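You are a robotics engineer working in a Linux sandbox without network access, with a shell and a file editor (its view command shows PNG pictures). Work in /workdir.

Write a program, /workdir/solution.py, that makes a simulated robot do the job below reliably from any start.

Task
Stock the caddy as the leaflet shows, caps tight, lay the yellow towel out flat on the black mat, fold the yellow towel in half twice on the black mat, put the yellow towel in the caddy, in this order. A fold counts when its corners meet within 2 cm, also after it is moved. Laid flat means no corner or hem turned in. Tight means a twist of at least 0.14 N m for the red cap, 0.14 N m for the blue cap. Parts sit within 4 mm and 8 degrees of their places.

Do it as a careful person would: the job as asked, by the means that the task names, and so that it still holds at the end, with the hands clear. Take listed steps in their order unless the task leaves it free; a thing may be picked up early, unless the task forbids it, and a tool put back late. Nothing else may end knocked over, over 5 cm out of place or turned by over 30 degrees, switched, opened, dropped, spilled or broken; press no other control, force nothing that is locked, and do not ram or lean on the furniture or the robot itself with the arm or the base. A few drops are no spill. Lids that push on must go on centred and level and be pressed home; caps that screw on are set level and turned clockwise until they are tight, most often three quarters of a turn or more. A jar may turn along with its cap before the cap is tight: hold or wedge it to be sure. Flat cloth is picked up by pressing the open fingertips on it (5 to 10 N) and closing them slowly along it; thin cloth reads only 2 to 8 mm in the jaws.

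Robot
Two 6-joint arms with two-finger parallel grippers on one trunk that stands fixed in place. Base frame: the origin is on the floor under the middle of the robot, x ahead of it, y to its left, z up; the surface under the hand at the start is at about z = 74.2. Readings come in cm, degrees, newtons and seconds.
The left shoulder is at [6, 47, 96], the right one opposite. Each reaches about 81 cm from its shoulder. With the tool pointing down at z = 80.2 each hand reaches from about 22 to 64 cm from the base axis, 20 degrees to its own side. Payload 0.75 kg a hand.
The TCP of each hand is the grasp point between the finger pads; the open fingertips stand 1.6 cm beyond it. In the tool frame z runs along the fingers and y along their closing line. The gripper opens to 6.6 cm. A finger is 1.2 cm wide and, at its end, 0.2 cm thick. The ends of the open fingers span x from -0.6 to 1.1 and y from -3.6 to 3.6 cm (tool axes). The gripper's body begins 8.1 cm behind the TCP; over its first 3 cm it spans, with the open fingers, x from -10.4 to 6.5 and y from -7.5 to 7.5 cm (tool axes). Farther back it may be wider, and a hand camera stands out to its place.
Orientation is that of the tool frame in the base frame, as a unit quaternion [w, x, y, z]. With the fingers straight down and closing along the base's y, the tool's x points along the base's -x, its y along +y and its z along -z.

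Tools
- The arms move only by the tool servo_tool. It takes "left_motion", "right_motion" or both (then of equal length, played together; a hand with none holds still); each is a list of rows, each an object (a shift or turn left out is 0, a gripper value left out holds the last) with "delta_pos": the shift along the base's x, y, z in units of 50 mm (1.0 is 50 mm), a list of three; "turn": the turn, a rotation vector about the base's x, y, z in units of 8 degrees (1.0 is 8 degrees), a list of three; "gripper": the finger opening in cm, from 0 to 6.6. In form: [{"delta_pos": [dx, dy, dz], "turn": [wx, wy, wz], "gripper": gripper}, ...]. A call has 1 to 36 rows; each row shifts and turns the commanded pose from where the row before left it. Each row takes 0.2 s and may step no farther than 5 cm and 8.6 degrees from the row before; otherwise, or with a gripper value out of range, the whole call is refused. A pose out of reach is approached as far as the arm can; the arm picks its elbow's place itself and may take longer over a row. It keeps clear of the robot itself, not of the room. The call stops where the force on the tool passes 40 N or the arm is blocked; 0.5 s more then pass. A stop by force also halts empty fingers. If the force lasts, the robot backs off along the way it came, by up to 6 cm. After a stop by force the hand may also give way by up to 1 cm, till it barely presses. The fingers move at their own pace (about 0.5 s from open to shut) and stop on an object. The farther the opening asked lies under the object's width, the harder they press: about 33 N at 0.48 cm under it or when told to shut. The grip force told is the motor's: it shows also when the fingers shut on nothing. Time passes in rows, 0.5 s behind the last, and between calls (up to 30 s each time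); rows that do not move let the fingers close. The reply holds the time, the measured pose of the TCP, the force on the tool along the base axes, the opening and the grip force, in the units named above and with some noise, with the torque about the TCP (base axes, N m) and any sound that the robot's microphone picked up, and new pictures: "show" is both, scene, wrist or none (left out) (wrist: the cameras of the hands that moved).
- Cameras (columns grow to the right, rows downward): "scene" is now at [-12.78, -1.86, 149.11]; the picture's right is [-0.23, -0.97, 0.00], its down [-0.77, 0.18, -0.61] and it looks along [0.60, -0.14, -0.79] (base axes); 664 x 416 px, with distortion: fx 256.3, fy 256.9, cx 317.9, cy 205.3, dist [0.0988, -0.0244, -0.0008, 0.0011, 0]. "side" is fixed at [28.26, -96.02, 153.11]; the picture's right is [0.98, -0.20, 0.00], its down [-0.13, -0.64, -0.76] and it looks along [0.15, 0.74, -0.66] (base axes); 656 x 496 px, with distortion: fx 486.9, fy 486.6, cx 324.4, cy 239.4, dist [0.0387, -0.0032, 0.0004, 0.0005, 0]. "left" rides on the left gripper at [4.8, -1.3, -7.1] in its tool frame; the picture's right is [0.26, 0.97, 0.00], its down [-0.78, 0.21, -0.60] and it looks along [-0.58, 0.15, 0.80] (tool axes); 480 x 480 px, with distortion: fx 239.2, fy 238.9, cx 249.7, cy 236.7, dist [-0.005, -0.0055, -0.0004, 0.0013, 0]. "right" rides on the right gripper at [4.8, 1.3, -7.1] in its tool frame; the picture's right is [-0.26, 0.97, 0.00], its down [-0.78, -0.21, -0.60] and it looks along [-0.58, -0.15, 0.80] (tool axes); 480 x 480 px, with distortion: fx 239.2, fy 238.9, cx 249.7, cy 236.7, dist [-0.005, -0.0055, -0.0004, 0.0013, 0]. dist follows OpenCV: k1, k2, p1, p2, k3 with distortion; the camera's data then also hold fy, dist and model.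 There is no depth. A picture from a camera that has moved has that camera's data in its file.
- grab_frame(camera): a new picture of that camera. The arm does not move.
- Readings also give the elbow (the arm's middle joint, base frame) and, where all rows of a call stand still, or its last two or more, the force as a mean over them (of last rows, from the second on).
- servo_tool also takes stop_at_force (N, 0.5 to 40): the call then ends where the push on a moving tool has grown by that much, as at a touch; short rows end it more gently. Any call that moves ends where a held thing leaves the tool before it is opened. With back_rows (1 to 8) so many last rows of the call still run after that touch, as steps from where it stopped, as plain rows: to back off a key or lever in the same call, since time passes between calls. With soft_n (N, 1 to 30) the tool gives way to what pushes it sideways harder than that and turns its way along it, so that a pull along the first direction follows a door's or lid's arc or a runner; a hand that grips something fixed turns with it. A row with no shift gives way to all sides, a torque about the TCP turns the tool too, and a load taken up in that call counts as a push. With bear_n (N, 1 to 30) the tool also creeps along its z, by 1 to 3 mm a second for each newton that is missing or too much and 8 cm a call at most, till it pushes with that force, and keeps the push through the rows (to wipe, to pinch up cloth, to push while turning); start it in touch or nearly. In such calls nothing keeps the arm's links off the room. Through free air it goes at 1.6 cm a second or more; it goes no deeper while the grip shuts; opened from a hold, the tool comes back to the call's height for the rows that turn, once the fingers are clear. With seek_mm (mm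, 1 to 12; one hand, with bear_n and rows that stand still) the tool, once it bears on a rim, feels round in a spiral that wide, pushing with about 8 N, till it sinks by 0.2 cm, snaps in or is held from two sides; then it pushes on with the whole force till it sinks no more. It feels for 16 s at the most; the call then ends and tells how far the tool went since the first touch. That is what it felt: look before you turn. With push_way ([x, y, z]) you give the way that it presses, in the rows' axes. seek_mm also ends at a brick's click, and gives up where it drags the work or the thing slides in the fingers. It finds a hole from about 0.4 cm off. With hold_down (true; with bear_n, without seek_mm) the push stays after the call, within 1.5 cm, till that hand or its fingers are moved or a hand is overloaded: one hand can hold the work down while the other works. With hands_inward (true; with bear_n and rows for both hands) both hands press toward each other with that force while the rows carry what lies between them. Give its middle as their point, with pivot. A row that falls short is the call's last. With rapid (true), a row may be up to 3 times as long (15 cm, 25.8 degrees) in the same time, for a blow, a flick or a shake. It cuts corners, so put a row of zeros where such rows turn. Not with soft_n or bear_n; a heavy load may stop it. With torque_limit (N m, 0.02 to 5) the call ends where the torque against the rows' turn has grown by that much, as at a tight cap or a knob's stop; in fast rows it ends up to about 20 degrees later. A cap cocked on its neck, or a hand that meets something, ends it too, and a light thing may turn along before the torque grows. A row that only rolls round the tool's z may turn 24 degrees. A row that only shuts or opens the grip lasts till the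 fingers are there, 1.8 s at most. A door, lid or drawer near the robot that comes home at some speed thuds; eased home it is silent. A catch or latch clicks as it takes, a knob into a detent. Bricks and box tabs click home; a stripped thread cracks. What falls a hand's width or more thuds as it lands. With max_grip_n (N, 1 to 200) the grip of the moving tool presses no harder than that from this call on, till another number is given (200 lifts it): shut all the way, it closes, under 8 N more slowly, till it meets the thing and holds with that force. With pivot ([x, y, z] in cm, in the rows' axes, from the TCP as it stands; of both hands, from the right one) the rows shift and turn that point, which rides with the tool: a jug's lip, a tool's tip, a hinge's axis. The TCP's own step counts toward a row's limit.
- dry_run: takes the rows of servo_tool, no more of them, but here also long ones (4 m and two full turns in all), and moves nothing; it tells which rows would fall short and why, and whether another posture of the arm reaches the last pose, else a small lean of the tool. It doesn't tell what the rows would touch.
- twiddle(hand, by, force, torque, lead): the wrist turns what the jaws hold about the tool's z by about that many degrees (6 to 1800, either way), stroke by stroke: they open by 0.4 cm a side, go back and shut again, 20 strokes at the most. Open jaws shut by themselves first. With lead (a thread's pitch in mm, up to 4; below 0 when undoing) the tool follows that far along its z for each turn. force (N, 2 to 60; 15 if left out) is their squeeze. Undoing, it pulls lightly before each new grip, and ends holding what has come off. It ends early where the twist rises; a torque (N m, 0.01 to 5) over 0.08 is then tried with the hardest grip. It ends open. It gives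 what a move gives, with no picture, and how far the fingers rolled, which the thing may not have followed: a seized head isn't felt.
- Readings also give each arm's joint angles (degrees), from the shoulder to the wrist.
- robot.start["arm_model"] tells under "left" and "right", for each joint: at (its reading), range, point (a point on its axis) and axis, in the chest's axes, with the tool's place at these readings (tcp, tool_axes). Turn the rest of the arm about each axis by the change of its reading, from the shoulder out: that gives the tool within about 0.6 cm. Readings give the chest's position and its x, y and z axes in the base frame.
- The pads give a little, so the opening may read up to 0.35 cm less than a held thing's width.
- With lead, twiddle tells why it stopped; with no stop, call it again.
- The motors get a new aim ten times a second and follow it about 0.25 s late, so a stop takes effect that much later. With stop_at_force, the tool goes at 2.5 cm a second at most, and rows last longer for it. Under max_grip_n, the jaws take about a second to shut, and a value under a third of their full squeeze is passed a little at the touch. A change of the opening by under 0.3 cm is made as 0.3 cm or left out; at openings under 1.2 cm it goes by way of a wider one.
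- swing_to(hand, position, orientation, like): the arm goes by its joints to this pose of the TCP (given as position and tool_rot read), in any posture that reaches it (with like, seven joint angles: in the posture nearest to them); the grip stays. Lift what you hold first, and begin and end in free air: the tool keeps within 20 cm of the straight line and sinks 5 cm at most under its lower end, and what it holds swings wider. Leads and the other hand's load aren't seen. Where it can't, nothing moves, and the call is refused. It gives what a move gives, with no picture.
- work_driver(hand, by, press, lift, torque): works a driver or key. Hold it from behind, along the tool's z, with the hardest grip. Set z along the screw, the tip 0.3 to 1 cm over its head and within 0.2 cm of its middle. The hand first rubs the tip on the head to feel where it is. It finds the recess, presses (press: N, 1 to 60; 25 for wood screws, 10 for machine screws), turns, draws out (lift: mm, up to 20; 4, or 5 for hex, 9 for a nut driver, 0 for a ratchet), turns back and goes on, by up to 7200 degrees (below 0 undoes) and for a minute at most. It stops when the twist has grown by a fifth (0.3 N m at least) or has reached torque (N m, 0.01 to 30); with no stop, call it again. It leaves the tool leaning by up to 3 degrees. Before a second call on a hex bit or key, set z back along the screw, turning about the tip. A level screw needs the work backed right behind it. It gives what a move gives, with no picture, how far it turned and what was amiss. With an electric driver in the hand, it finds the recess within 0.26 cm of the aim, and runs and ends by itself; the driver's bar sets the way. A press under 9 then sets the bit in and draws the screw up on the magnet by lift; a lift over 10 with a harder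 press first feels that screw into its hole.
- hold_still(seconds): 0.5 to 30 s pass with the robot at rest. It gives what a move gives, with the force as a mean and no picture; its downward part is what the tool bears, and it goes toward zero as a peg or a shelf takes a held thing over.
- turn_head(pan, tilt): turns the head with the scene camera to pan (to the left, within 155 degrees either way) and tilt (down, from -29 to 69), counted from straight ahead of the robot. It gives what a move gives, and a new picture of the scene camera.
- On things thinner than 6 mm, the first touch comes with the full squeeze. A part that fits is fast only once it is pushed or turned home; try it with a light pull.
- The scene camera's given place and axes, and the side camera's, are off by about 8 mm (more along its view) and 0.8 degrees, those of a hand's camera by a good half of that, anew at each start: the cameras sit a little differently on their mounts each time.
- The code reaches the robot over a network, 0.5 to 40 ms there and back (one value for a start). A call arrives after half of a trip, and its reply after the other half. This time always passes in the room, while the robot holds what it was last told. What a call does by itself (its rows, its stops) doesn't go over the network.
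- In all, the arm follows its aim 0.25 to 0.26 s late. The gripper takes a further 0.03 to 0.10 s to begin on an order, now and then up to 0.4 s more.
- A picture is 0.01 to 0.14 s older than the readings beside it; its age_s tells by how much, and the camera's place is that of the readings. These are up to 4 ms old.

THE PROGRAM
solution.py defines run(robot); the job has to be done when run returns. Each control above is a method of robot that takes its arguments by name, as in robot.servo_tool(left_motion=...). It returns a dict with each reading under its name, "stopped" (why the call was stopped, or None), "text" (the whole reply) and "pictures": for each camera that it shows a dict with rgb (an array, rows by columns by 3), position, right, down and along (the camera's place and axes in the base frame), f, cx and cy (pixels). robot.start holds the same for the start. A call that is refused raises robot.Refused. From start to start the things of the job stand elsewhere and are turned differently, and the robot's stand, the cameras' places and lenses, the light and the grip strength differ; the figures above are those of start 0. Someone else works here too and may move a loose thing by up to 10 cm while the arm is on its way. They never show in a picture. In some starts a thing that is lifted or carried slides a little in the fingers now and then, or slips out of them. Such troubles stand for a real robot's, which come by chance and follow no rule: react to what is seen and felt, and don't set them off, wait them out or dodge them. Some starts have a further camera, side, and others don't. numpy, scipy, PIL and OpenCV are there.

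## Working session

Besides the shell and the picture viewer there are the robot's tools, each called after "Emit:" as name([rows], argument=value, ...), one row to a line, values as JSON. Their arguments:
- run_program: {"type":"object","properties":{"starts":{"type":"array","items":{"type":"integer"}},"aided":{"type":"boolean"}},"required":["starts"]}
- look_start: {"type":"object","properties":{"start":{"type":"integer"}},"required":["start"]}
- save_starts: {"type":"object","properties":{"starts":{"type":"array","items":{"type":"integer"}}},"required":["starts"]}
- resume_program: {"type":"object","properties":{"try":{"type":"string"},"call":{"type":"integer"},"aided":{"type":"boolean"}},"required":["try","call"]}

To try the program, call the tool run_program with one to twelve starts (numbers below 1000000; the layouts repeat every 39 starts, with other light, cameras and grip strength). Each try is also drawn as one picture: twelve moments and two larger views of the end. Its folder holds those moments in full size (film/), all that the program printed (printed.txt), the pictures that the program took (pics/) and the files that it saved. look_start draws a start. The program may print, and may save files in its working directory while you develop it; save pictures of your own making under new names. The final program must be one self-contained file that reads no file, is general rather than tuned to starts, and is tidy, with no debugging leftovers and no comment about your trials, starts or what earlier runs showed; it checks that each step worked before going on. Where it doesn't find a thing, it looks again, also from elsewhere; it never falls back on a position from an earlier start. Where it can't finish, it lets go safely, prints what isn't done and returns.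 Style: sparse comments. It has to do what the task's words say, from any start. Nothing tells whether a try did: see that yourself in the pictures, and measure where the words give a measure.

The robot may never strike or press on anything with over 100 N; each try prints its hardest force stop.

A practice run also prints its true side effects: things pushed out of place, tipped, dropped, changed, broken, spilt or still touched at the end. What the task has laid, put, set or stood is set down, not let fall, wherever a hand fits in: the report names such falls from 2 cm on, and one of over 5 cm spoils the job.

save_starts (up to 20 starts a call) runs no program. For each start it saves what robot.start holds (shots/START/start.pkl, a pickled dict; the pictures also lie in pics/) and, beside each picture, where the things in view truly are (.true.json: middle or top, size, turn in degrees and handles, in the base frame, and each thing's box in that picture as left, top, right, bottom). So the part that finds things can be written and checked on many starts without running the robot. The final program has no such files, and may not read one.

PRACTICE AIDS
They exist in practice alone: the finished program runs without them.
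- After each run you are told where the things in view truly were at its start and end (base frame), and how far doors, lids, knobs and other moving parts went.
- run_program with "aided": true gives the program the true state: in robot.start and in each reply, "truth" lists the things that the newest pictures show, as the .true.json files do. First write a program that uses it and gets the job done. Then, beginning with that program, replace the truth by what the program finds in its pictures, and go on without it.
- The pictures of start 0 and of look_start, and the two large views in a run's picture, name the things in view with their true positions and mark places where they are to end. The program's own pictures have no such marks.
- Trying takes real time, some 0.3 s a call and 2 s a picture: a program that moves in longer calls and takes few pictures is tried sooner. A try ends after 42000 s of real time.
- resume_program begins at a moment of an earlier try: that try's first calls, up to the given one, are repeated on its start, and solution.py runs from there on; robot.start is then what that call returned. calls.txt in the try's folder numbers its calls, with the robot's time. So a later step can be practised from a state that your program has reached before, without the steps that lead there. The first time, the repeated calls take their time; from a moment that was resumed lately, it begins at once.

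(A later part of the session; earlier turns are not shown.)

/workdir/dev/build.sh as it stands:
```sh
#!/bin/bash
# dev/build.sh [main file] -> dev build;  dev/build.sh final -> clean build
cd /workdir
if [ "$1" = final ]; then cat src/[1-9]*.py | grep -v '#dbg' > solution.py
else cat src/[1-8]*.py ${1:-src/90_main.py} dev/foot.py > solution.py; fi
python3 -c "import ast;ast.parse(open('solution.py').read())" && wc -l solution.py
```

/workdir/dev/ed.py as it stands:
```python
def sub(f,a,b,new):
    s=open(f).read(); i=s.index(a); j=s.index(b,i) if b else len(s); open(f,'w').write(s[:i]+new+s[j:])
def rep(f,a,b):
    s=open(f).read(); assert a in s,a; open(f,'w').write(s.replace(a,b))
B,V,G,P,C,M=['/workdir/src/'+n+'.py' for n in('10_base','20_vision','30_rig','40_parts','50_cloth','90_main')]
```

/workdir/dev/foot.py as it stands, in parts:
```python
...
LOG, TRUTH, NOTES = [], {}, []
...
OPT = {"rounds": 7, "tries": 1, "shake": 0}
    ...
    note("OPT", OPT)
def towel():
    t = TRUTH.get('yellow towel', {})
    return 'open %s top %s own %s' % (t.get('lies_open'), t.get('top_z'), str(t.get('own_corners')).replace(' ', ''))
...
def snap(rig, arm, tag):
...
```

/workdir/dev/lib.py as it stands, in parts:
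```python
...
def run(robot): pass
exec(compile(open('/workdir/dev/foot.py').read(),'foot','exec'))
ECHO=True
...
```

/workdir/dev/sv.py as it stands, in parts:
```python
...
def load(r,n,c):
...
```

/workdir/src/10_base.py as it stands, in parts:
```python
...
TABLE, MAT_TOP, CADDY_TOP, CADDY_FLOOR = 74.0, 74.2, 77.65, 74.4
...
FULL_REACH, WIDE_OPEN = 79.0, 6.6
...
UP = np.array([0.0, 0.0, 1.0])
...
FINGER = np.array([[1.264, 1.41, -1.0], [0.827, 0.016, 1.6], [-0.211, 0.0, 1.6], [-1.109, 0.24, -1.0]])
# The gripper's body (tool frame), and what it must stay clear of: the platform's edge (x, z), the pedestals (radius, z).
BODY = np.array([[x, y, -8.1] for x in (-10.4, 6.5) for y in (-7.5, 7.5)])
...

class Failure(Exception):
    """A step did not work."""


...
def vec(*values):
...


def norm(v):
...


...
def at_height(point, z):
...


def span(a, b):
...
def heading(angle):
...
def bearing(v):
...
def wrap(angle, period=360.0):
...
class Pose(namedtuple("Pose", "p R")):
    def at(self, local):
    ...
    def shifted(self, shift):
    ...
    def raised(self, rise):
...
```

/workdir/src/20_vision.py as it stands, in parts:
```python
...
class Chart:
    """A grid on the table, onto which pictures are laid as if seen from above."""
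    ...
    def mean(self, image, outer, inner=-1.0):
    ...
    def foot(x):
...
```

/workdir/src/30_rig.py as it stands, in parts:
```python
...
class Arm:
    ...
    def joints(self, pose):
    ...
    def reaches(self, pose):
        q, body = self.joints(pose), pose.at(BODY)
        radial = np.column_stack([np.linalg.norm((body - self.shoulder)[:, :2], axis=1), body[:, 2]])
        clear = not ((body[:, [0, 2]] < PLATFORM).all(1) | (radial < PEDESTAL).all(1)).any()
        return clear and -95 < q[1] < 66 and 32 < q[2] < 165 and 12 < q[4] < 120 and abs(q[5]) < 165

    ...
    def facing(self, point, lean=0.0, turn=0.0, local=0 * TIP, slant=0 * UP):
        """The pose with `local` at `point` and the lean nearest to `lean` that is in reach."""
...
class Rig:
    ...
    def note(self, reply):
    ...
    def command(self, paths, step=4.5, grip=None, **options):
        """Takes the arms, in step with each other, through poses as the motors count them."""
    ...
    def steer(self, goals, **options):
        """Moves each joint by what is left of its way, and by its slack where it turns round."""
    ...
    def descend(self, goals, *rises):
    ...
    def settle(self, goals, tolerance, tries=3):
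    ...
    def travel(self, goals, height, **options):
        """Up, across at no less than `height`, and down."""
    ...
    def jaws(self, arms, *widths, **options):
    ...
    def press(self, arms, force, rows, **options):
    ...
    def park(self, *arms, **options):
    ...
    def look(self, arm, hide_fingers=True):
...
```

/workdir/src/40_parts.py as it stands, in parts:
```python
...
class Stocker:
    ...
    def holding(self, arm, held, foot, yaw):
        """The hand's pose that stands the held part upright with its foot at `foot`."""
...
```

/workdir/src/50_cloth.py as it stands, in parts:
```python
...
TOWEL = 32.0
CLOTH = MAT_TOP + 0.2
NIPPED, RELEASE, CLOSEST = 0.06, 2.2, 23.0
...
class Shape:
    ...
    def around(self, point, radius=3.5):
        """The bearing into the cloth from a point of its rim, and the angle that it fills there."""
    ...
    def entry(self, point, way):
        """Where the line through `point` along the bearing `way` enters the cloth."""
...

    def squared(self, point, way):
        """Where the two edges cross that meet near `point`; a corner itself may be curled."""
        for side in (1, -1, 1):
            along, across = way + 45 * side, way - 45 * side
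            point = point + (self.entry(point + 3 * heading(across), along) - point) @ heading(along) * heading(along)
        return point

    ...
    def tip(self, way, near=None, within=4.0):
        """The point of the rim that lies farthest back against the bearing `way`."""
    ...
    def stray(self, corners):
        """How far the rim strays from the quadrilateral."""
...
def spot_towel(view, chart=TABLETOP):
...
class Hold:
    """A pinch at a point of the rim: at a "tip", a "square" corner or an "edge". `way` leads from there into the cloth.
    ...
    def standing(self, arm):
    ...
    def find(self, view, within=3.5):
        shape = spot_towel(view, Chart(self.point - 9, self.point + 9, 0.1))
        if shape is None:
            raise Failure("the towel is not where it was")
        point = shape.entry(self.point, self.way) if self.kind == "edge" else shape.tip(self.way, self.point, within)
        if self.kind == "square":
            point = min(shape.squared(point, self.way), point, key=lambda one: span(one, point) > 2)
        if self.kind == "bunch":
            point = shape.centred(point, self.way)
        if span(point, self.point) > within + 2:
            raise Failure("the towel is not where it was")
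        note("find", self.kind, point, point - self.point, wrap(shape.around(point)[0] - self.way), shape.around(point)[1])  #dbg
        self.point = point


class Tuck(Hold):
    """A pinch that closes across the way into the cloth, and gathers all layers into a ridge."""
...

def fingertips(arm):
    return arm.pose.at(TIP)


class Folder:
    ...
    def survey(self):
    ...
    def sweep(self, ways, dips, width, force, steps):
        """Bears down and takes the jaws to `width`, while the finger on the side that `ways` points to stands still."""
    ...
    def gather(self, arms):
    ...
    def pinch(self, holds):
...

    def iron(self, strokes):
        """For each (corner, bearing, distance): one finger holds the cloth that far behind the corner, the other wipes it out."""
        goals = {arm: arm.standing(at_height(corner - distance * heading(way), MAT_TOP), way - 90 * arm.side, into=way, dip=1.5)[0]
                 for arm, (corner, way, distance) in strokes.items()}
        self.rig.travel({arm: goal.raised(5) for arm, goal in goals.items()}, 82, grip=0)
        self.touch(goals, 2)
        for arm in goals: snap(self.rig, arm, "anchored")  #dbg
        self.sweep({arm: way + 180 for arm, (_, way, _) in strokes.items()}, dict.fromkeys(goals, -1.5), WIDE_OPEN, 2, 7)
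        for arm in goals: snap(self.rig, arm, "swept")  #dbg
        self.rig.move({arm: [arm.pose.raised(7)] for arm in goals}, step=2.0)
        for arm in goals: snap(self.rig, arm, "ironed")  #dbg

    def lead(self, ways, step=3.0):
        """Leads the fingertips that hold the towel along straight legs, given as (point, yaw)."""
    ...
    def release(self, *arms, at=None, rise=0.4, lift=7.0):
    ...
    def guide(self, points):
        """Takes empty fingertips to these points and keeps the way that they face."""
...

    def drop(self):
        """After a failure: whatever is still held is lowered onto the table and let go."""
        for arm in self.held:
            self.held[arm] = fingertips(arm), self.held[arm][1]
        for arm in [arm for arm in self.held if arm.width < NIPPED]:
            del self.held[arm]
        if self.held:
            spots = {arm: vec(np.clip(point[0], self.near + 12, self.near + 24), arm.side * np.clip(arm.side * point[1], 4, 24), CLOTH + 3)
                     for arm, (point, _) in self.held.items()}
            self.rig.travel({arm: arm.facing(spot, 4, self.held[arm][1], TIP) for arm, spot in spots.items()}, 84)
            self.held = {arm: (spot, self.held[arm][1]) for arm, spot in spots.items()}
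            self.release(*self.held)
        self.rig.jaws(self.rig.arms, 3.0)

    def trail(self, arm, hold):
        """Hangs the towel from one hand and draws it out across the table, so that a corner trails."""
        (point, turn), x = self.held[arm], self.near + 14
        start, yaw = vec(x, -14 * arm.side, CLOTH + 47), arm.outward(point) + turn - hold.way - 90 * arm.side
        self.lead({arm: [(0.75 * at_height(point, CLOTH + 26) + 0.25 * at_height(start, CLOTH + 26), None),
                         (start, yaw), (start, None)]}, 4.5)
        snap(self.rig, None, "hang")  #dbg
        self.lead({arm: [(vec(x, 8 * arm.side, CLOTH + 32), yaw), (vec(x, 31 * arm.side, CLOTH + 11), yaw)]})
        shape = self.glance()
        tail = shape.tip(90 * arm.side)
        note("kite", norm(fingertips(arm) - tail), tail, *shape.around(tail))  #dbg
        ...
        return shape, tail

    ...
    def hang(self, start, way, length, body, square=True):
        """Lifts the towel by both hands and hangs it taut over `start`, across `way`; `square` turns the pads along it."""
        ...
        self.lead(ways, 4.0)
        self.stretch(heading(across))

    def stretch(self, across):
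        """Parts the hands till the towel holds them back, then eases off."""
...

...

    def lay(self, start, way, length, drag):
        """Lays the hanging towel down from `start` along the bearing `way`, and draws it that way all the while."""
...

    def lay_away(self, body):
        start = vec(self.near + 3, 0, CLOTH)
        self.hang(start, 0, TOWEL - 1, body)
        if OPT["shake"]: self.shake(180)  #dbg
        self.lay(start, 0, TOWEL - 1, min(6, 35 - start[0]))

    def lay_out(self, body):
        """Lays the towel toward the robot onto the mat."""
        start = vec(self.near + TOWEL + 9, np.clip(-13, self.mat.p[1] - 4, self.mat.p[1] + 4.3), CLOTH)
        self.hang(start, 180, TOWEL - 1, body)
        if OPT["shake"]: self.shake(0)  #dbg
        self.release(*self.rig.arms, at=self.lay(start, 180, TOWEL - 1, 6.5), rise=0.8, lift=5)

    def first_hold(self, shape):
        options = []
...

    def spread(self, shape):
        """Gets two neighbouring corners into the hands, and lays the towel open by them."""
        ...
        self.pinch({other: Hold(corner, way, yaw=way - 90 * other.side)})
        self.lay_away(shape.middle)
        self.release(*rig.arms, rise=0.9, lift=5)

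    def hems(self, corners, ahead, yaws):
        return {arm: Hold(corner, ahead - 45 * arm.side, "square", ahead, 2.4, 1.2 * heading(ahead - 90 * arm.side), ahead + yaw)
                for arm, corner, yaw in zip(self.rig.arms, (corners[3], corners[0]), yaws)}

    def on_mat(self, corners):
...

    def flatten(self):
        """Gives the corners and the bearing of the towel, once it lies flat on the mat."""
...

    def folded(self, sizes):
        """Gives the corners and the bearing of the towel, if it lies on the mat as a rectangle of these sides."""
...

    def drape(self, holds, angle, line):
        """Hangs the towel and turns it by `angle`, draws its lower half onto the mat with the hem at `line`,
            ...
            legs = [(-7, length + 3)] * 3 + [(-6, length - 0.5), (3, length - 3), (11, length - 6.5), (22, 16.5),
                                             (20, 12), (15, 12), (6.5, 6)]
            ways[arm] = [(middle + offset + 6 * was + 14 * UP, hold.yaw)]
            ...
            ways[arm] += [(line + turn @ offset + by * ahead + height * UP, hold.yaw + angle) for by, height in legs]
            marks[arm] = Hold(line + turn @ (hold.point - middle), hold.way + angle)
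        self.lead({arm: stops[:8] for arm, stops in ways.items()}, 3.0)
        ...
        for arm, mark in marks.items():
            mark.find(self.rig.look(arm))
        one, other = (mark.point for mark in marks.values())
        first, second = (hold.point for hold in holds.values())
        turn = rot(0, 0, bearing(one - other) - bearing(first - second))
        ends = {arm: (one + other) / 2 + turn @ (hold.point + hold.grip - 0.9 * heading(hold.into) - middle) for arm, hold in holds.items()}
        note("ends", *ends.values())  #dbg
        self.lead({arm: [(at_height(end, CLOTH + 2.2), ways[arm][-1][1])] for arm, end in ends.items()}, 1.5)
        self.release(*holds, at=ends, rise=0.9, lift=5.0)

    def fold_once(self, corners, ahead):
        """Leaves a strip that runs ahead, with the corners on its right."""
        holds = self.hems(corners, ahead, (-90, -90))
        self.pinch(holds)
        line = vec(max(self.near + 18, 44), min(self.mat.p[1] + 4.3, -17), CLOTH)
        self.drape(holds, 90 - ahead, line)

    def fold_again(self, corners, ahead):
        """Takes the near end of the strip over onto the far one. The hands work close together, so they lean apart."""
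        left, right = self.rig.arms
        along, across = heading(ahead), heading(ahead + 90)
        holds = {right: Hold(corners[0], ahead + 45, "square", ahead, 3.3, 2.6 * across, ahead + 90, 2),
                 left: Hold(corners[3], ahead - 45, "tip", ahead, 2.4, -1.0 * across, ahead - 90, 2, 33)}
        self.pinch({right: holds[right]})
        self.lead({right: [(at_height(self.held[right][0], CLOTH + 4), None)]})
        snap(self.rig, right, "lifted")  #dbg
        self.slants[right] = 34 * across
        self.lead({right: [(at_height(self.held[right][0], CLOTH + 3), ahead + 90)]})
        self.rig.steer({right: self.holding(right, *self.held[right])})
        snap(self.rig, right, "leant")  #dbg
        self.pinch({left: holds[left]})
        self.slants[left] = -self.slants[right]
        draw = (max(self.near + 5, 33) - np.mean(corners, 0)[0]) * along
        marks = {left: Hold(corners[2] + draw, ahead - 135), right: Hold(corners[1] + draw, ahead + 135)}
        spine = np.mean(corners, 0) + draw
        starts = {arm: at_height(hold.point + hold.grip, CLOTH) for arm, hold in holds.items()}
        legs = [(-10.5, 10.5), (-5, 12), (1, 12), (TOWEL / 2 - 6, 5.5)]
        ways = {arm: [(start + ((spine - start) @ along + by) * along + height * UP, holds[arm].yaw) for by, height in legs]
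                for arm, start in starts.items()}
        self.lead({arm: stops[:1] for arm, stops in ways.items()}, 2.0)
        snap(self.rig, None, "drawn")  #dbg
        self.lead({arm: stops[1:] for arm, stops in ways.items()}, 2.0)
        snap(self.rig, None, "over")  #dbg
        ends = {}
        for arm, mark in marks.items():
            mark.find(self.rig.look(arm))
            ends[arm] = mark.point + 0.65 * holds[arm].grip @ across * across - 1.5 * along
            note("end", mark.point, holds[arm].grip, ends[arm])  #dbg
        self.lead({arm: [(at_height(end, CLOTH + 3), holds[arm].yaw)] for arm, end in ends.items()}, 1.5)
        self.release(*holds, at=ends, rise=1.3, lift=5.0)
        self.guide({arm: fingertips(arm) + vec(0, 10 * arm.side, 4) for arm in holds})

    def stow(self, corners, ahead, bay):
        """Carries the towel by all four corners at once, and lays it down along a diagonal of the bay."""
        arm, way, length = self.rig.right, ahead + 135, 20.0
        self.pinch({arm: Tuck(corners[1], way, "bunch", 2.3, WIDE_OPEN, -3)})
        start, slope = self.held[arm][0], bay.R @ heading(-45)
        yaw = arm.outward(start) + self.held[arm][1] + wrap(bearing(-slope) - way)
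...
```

```bash
cd /workdir && cat > /tmp/p1.py <<'EOF'
exec(open('/workdir/dev/ed.py').read())
sub(B,"# The gripper's body (tool frame)","\n\nclass Failure",'''# The gripper's body and rail (tool frame), and the edge (x, z) of the robot's platform that they must stay clear of.
BODY = np.array([[x, y, z] for x, z in ((-10.4, -8.1), (6.5, -8.1), (0, -5.1)) for y in (-7.5, 7.5)])
PLATFORM = (19.0, 82.0)
''')
sub(G,"        q, body = self.joints(pose), pose.at(BODY)","        return clear and",'''        q, clear = self.joints(pose), not (pose.at(BODY)[:, [0, 2]] < PLATFORM).all(1).any()
''')

rep(C,'''    def squared(self, point, way):''','''    def squared(self, point, way, back=3.0):''')
rep(C,"self.entry(point + 3 * heading(across), along)","self.entry(point + back * heading(across), along)")
rep(C,"Chart(self.point - 9, self.point + 9, 0.1))","Chart(self.point - within - 6, self.point + within + 6, 0.1))")

sub(C,"    def drop(self):","    def trail(self",'''    def drop(self):
        """After a failure: whatever is still held is lowered onto the table and let go."""
        self.held = {arm: (fingertips(arm), turn) for arm, (_, turn) in self.held.items() if arm.width > NIPPED}
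        with suppress(Failure):
            if any(point[2] > CLOTH + 9 for point, _ in self.held.values()):
                middle = np.mean([point for point, _ in self.held.values()], 0)
                spot = vec(np.clip(middle[0], self.near + 16, self.near + 24), np.clip(middle[1], self.mat.p[1] - 6, 20), 0)
                self.lead({arm: [(at_height(point, CLOTH + 46), None), (at_height(point + spot - middle, CLOTH + 46), None),
                                 (at_height(point + spot - middle, CLOTH + 3), None)] for arm, (point, _) in self.held.items()}, 4.0)
        with suppress(Failure):
            if self.held:
                self.release(*self.held, rise=1.5)
        self.held = {}
        self.rig.jaws(self.rig.arms, 3.0)

''')
rep(C,"        self.stretch(heading(across))\n","        self.stretch(heading(across), TOWEL - 2.5 if square else TOWEL + 6)\n")
sub(C,"    def stretch(self, across):","    def lay(self",'''    def stretch(self, across, limit):
        """Parts the hands till the towel holds them back, then eases off."""
        (left, right), lags = self.rig.arms, []
        for _ in range(14):
            self.rig.command({arm: [arm.aim.shifted(0.6 * arm.side * across)] for arm in self.held})
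            lags.append((left.aim.p - left.read.p - right.aim.p + right.read.p) @ across)
            pull, apart = lags[-1] - min(lags), span(fingertips(left), fingertips(right))
            note("stretch", apart, lags[-1])  #dbg
            if pull > 0.45 or apart > limit:
                break
        middle, apart = (self.held[left][0] + self.held[right][0]) / 2, max(apart - pull - 0.2, CLOSEST)
        self.lead({arm: [(middle + across * arm.side * apart / 2, None)] for arm in self.held})
        snap(self.rig, None, "hang")  #dbg

''')
sub(C,"    def lay_away(self, body):","    def first_hold",'''    def lay_away(self, body):
        """Lays the towel away from the robot, which turns it over."""
        start = vec(self.near + 3, 0, CLOTH)
        self.hang(start, 0, TOWEL - 1, body)
        self.lay(start, 0, TOWEL - 1, min(6, 35 - start[0]))
        self.release(*self.rig.arms, rise=0.9, lift=5)

    def lay_out(self, body, y):
        """Lays the towel toward the robot."""
        start = vec(min(self.near + TOWEL + 10.5, 69.5), y, CLOTH)
        self.hang(start, 180, TOWEL - 1, body)
        self.release(*self.rig.arms, at=self.lay(start, 180, TOWEL - 1, 6), rise=0.8, lift=5)

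''')
rep(C,'''        self.lay_away(shape.middle)
        self.release(*rig.arms, rise=0.9, lift=5)

    def hems''','''        self.lay_away(shape.middle)

    def hems''')
sub(C,"    def flatten(self):","    def folded(self",'''    def inspect(self, corners):
        """For each hand's (corner, bearing into the cloth): where the corner belongs, and the cloth's nearest point."""
        self.rig.travel({arm: arm.facing(corner + 3 * heading(way), local=vec(1, 0, 15)) for arm, (corner, way) in corners.items()}, 88, grip=WIDE_OPEN)
        found = {}
        for arm, (corner, way) in corners.items():
            shape = spot_towel(self.rig.look(arm), Chart(corner - 13, corner + 13, 0.1))
            if shape is None:
                raise Failure("the towel is not where it was")
            ideal = shape.squared(corner, way, 5.5)
            nearest = shape.rim[np.linalg.norm(shape.rim - ideal, axis=1).argmin()]
            found[arm] = ideal, nearest if (nearest - ideal) @ heading(way) > 0 else ideal
            note("inspect", arm.name, ideal, span(*found[arm]), shape.around(shape.tip(way, ideal), 2.5)[1], towel())  #dbg
        return found

    def tidy(self, corners, ahead):
        """Wipes out the corners that are turned in; gives by how much the worst one still is."""
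        worst = 0
        for pair in ((2, 1), (3, 0)):
            todo = {arm: (corners[k], ahead + 45 + 90 * k) for arm, k in zip(self.rig.arms, pair)}
            for strokes_left in (2, 1, 0):
                strokes = {}
                for arm, (ideal, nearest) in self.inspect(todo).items():
                    gap, way = span(ideal, nearest), todo[arm][1] + 180
                    stroke = Stroke(ideal, way + np.clip(wrap(bearing(ideal - nearest) - way), -20, 20), max(2 * gap + 1.2, 3.5))
                    if strokes_left and (0.8, 1.0)[strokes_left < 2] < gap < 4 and stroke.pose(arm):
                        strokes[arm] = stroke
                    else:
                        worst = max(worst, gap)
                todo = {arm: (stroke.corner, todo[arm][1]) for arm, stroke in strokes.items()}
                if not strokes:
                    break
                self.iron(strokes)
        return worst

    def flatten(self):
        """Gives the corners and the bearing of the towel, once it lies flat on the mat."""
        lays, y = 0, np.clip(-8, self.mat.p[1] - 4, self.mat.p[1] + 4.3)
        for rounds_left in range(OPT["rounds"], -1, -1):
            try:
                shape = self.survey()
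                corners, ahead = shape.corners()
                sides = [span(corners[k - 1], corners[k]) for k in range(4)]
                note("state", shape.area, ahead, vec(*sides), vec(*(shape.around(c)[1] for c in corners)), shape.stray(corners), self.on_mat(corners), LOG[-1]["reply"].get("clock"))  #dbg
                opened = min(sides) > TOWEL - 6 and shape.area > 0.92 * TOWEL ** 2 and shape.stray(corners) < 3
                flat = opened and self.tidy(corners, ahead) < 1.3
                if opened:
                    shape = self.survey()
                    corners, ahead = shape.corners()
                    sides = [span(corners[k - 1], corners[k]) for k in range(4)]
                    flat = flat and min(sides) > TOWEL - 2 and shape.stray(corners) < 1.5 and shape.area > 0.98 * TOWEL ** 2
                    note("tidied", flat, shape.area, ahead, vec(*sides), shape.stray(corners), towel())  #dbg
                    if clock() > OPT["late"]: flat = True; note("LATE")  #dbg
                if flat and self.on_mat(corners) and abs(ahead) < 12:
                    return corners, ahead
                if not rounds_left:
                    break
                if clock() > OPT["late"] + 200: break  #dbg
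                holds = self.hems(corners, ahead, (-90, 90))
                reached = all(hold.standing(arm)[1] < 60 for arm, hold in holds.items())
                lays += 1
                if sides[0] < TOWEL - 6 or shape.area < 0.7 * TOWEL ** 2 or not reached or (lays > 4 and not flat):
                    lays = 0
                    self.spread(shape)
                elif flat or (min(sides[1:]) < TOWEL - 6 and sides[0] > TOWEL - 3):
                    self.pinch(holds)
                    self.lay_out(shape.middle, y)
                else:
                    self.pinch({arm: Hold(hold.point, hold.way, yaw=hold.way - 90 * arm.side, depth=2.4) for arm, hold in holds.items()})
                    self.lay_away(shape.middle)
            except Failure as failure:
                note("FAIL", failure)  #dbg
                self.drop()
        raise Failure("the towel doesn't come to lie flat")

''')
sub(C,"    def iron(self, strokes):","        self.rig.travel({arm: goal.raised(5)",'''    def iron(self, strokes):
        goals = {arm: stroke.pose(arm) for arm, stroke in strokes.items()}
''')
rep(C,"self.sweep({arm: way + 180 for arm, (_, way, _) in strokes.items()}","self.sweep({arm: stroke.way + 180 for arm, stroke in strokes.items()}")
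rep(C,'''def fingertips(arm):''','''class Stroke(namedtuple("Stroke", "corner way distance")):
    """One finger holds the cloth `distance` behind a corner; the other wipes the corner out along the bearing `way`."""

    def pose(self, arm):
        point = at_height(self.corner - self.distance * heading(self.way), MAT_TOP)
        pose, cost = arm.standing(point, self.way - 90 * arm.side, into=self.way, dip=1.5)
        return pose if cost < 75 else None


def fingertips(arm):''')
EOF
python3 /tmp/p1.py && grep -n "def iron" -A14 src/50_cloth.py
```

```text
230:    def iron(self, strokes):
231-        goals = {arm: stroke.pose(arm) for arm, stroke in strokes.items()}
232-        self.rig.travel({arm: goal.raised(5) for arm, goal in goals.items()}, 82, grip=0)
233-        self.touch(goals, 2)
234-        for arm in goals: snap(self.rig, arm, "anchored")  #dbg
235-        self.sweep({arm: stroke.way + 180 for arm, stroke in strokes.items()}, dict.fromkeys(goals, -1.5), WIDE_OPEN, 2, 7)
236-        for arm in goals: snap(self.rig, arm, "swept")  #dbg
237-        self.rig.move({arm: [arm.pose.raised(7)] for arm in goals}, step=2.0)
238-        for arm in goals: snap(self.rig, arm, "ironed")  #dbg
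239-
240-    def lead(self, ways, step=3.0):
241-        """Leads the fingertips that hold the towel along straight legs, given as (point, yaw)."""
242-        paths = {arm: [] for arm in ways}
243-        for stops in zip(*ways.values()):
244-            excess = sum(heading(arm.outward(point)) * max(norm(point - arm.shoulder) - FULL_REACH, 0)
```

```bash
cd /workdir && cat > /tmp/p2.py <<'EOF'
exec(open('/workdir/dev/ed.py').read())
rep(C,"return pose if cost < 75 else None","return pose if cost < 45 else None")
rep(C,"if sides[0] < TOWEL - 6 or shape.area < 0.7 * TOWEL ** 2 or not reached or (lays > 4 and not flat):",
      "if (sides[0] < TOWEL - 3 and not opened) or shape.area < 0.7 * TOWEL ** 2 or not reached or (lays > 4 and not flat):")
rep(C,"elif flat or (min(sides[1:]) < TOWEL - 6 and sides[0] > TOWEL - 3):","elif flat or not opened:")
rep(C,'''    def hems(self, corners, ahead, yaws):
        return {arm: Hold(corner, ahead - 45 * arm.side, "square", ahead, 2.4, 1.2''','''    def hems(self, corners, ahead, yaws):
        return {arm: Hold(corner, ahead - 45 * arm.side, "square", ahead, 2.2, 1.2''')
rep(C,"(20, 12), (15, 12), (6.5, 6)]","(20, 12), (15, 12), (7.5, 6)]")
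rep(C,"marks[arm] = Hold(line + turn @ (hold.point - middle), hold.way + angle)",'marks[arm] = Hold(line + turn @ (hold.point - middle), hold.way + angle, "square")')
rep(C,'''            mark.find(self.rig.look(arm))
        one, other''','''            mark.find(self.rig.look(arm), 5.5)
        one, other''')
rep(C,"hold.grip - 0.9 * heading(hold.into) - middle)",'hold.grip - (0.3 if OPT["iron1"] else 0.9) * heading(hold.into) - middle)')
rep(C,'''        self.release(*holds, at=ends, rise=0.9, lift=5.0)

    def fold_once''','''        self.release(*holds, at=ends, rise=0.9, lift=5.0)
        return marks.values()

    def fold_once''')
rep(C,'''        line = vec(max(self.near + 18, 44), min(self.mat.p[1] + 4.3, -17), CLOTH)
        self.drape(holds, 90 - ahead, line)
''','''        line = vec(max(self.near + 18, 46), min(self.mat.p[1] + 4.3, -17), CLOTH)
        near, far = self.drape(holds, 90 - ahead, line)
        if OPT["iron1"]:
            self.rig.park(self.rig.left)
            self.iron({self.rig.right: Stroke(far.point - vec(0.8, 0, 0), -75, 4.2)})
            self.iron({self.rig.right: Stroke(near.point + vec(0.8, 0, 0), -105, 4.2)})
''')
sub(C,"    def fold_again(self","    def stow(self",'''    def fold_again(self, corners, ahead):
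        """Takes the near end of the strip over onto the far one. The hands work close together, so they lean apart."""
        rig, (left, right) = self.rig, self.rig.arms
        along, across = heading(ahead), heading(ahead + 90)
        holds = {right: Tuck(corners[0], ahead + 45, "square", 2.4, WIDE_OPEN) if OPT["tuck"] else Hold(corners[0], ahead + 45, "square", ahead, 3.3, 2.6 * across, ahead + 90, 2),
                 left: Hold(corners[3], ahead - 45, "tip", ahead, 2.4, -1.0 * across, ahead - 90, 2, 33)}
        self.pinch({right: holds[right]})
        self.lead({right: [(at_height(self.held[right][0], CLOTH + 4), None)]})
        snap(self.rig, right, "lifted")  #dbg
        self.slants[right] = 34 * across
        self.lead({right: [(at_height(self.held[right][0], CLOTH + 3), ahead + 90)]})
        rig.steer({right: self.holding(right, *self.held[right])})
        snap(self.rig, right, "leant")  #dbg
        self.pinch({left: holds[left]})
        self.slants[left] = -self.slants[right]
        apart = max((holds[left].point + holds[left].grip - self.held[right][0]) @ across - 1, 10.0)
        draw = (max(self.near + 5, 33) - np.mean(corners, 0)[0]) * along
        mark, spine = Hold(corners[1] + draw, ahead + 135, "square"), np.mean(corners, 0) + draw
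        start = at_height(self.held[right][0] + ((spine - self.held[right][0]) @ along) * along, CLOTH)

        def over(point):
            return {left: [(point + apart * across, ahead - 90)], right: [(point, ahead + 90)]}

        for by, height in ((-10.5, 10.5), (-5, 12), (1, 12), (TOWEL / 2 - 6.5, 5.5)):
            self.lead(over(start + by * along + height * UP), 2.0)
            if height < 11: snap(self.rig, None, "over")  #dbg
        mark.find(rig.look(right))
        grip = holds[right].grip
        inset = (grip @ heading(ahead + 45)) * heading(mark.way) if OPT["tuck"] else 0.65 * grip @ across * across - 2.9 * along
        note("end", mark.point, grip, inset, apart)  #dbg
        self.lead(over(mark.point + inset + 3.5 * UP), 1.5)
        self.release(left, rise=1.6, lift=5.0)
        self.guide({left: fingertips(left) + vec(0, 10, 4)})
        rig.park(left)
        self.slants = {}
        if OPT["tuck"]:
            self.lead({right: [(mark.point + inset + heading(mark.way) + 4 * UP, mark.way)]}, 1.5)
            snap(self.rig, right, "turned")  #dbg
            mark.find(rig.look(right), 2.0)
            self.crimp(right, mark.point + inset)
        else:
            self.lead({right: [(mark.point + inset + 3 * UP, ahead + 90)]}, 1.5)
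            self.release(right, at={right: mark.point + inset}, rise=1.3, lift=5.0)
            self.iron({right: Stroke(mark.point + 0.8 * across, ahead - 20, 4.6)})

    def crimp(self, arm, end):
        """Lets the held corners down onto the other two, and pinches all four together."""
        rig, turn = self.rig, self.held[arm][1]
        goal = {arm: self.holding(arm, at_height(end, MAT_TOP + 1.8), turn)}
        rig.descend(goal, 0.8, 0.0)
        rig.settle(goal, 0.3, 2)
        snap(rig, arm, "down")  #dbg
        rig.jaws([arm], WIDE_OPEN)
        snap(rig, arm, "opened")  #dbg
        rig.descend(goal, -1.3)
        rig.press([arm], 7, 4)
        self.gather([arm])
        snap(rig, arm, "crimped")  #dbg
        note("crimp", arm.width, fingertips(arm) - end)  #dbg
        self.held[arm] = fingertips(arm), turn
        self.release(arm, rise=0.5)

''')
rep(C,'Tuck(corners[1], way, "bunch", 2.3, WIDE_OPEN, -3)','Tuck(corners[1], way, "bunch", 2.7, WIDE_OPEN, -3)')
F='/workdir/dev/foot.py'
sub(F,'OPT = {','def towel','''OPT = {"rounds": 8, "tries": 1, "late": 900, "iron1": 0, "tuck": 1}
def choose(rig):
    rng = np.random.default_rng(int(abs(rig.left.offsets[5]) * 1e6))
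    OPT.update(iron1=int(rng.integers(2)), tuck=int(rng.integers(4) > 0))
    note("OPT", OPT)
def clock(): return max(e['reply'].get('clock', 0) for e in LOG[-12:])
''')
EOF
python3 /tmp/p2.py && dev/build.sh && sed -n 60,200p dev/mock.py; grep -h "OPT\|state" runs/036_start14/notes.txt; tail -3 runs/036_start14/calls.txt; python3 - <<'EOF'
import pickle
for s in (14,18,20):
    L=pickle.load(open(f'/workdir/runs/036_start{s}/log.pkl','rb'))
    N=open(f'/workdir/runs/036_start{s}/notes.txt').read().split('\n')
    t0=L[0]['real']
    def clk(i):
        return max(e['reply'].get('clock',0) for e in L[max(i-8,0):i+1])
    print(s,[(n.split()[1],round(clk(int(n.split()[0]))),round((L[int(n.split()[0])]['real']-t0)/60)) for n in N if n and n.split()[1] in('state','folded','stowed','cal')])
EOF
```

```text
1648 solution.py
                w=m[k].get('gripper')
                if w is not None:
                    if w==0 and self.w[n]>0:
                        d=np.linalg.norm((self.x-self.pose[n].at(TIP))[:,:2],axis=1); near=np.where(d<max(1.6,d.min()+.01))[0]
                        if d.min()<2.2: self.att[n]=(near,np.maximum((np.linalg.norm(self.uv[:,None]-self.uv[near],axis=2)+d[near]*.5).min(1),.01))
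                    if w>0: self.att[n]=None
                    self.w[n]=w
            g=gap(self.pose['left'],self.pose['right'])
            if g<self.gap[0]: self.gap=(g,self.pose['left'].p,self.pose['right'].p)
        for _ in range(20): self.step()
        return self.reply()
    def grab_frame(self,camera):
        p=dict(S0['pictures'][camera]); pose=SCENE if camera=='scene' else self.pose[camera].carry(self.mount[camera])
        v=View({**p,'rgb':p['rgb'][:2,:2]},pose,np.zeros(3)); im=np.zeros_like(p['rgb']); im[:]=(72,100,84)
        def poly(pts,col):
            if (pose.local(pts)[:,2]>1).all(): cv2.fillConvexPoly(im,(np.clip(v.project(pts),-3000,3000)*16).astype(np.int32),col,cv2.LINE_AA,4)
        for i in range(6):
            for j in range(6): poly(self.mat.at((np.array([[0,0,0],[1,0,0],[1,1,0],[0,1,0]])+vec(i-3,j-3,0))/6*vec(42,44,0)),(60,60,60))
        for q in self.quads: poly(self.x[q],(200,170,70))
        if camera=='scene': self.film.append(im[80:400,120:520,::-1].copy())
        p.update(rgb=im,position=pose.p,right=pose.R[:,0],down=pose.R[:,1],along=pose.R[:,2]); return self.reply({camera:p})
def rawpose_rel(n):
    w,x,y,z=S0[n+'_tool_rot']; return Pose(vec(*S0[n+'_position']),Ro.from_quat([x,y,z,w]).as_matrix()).relative(rawpose(S0['pictures'][n]))
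SCENE=rawpose(S0['pictures']['scene'])
def setup(mx,my,seed=0):
    mat=upright(vec(mx,my,MAT_TOP)); m=Mock(mat,seed); LOG.clear(); rig=Rig(_Tap(m)); rig.scene_cast=np.zeros(3)
    for a in rig.arms: a.mount,a.cast=m.mount[a.name],np.zeros(3)
    return m,rig,Folder(rig,mat)
if __name__=='__main__':
    mx,my=float(sys.argv[1]),float(sys.argv[2]); m,rig,f=setup(mx,my,int(sys.argv[3]))
    ECHO=False
    for kv in sys.argv[4:]: OPT[kv.split('=')[0]]=float(kv.split('=')[1])
    class St:
        def bay(self): return upright(at_height(f.mat.p+vec(-6.5,-36.5,0),CADDY_FLOOR))
    exec(open('/workdir/src/90_main.py').read()); OPT['rounds']=int(OPT['rounds'])
    try: fold_and_stow(f,St())
    except Exception: print(traceback.format_exc()[-600:])
    print('\n'.join(n[:130] for n in NOTES if n.split()[1] in('FAIL','kite','second','state','folded','stowed','hang'))); print('clock',m.clock,'gap',m.gap)
    mont(m.film,'/workdir/v/mock.png',8,200)
16 OPT {'rounds': 7, 'tries': 1, 'shake': 1}
196 state 235.88 -8.97 [23.03 5.62 19.53 12.53] [19.60 25.83] [139.73 129.79 128.62 107.58] 3.32 False
295 state 977.69 6.24 [31.20 29.40 31.82 28.47] [42.46 43.09] [126.28 117.51 120.44 111.67] 1.16 False
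326 state 1069.94 0.00 [30.79 31.27 31.50 32.75] [43.67 45.61] [137.98 109.91 129.79 111.67] 1.23 True
429 543.1 s grab_frame
430 548.2 s servo_tool
431 548.2 s grab_frame
14 [('cal', 26, 1), ('state', 252, 14), ('state', 385, 32), ('state', 422, 36), ('folded', 462, 40), ('folded', 513, 46), ('stowed', 548, 53)]
18 [('cal', 26, 1), ('state', 256, 13), ('state', 387, 28), ('state', 524, 44), ('state', 562, 48), ('folded', 604, 55), ('folded', 652, 62), ('stowed', 688, 69)]
20 [('cal', 26, 1), ('state', 235, 12), ('state', 397, 31), ('state', 434, 35), ('folded', 477, 39), ('folded', 536, 46), ('stowed', 575, 53)]
```

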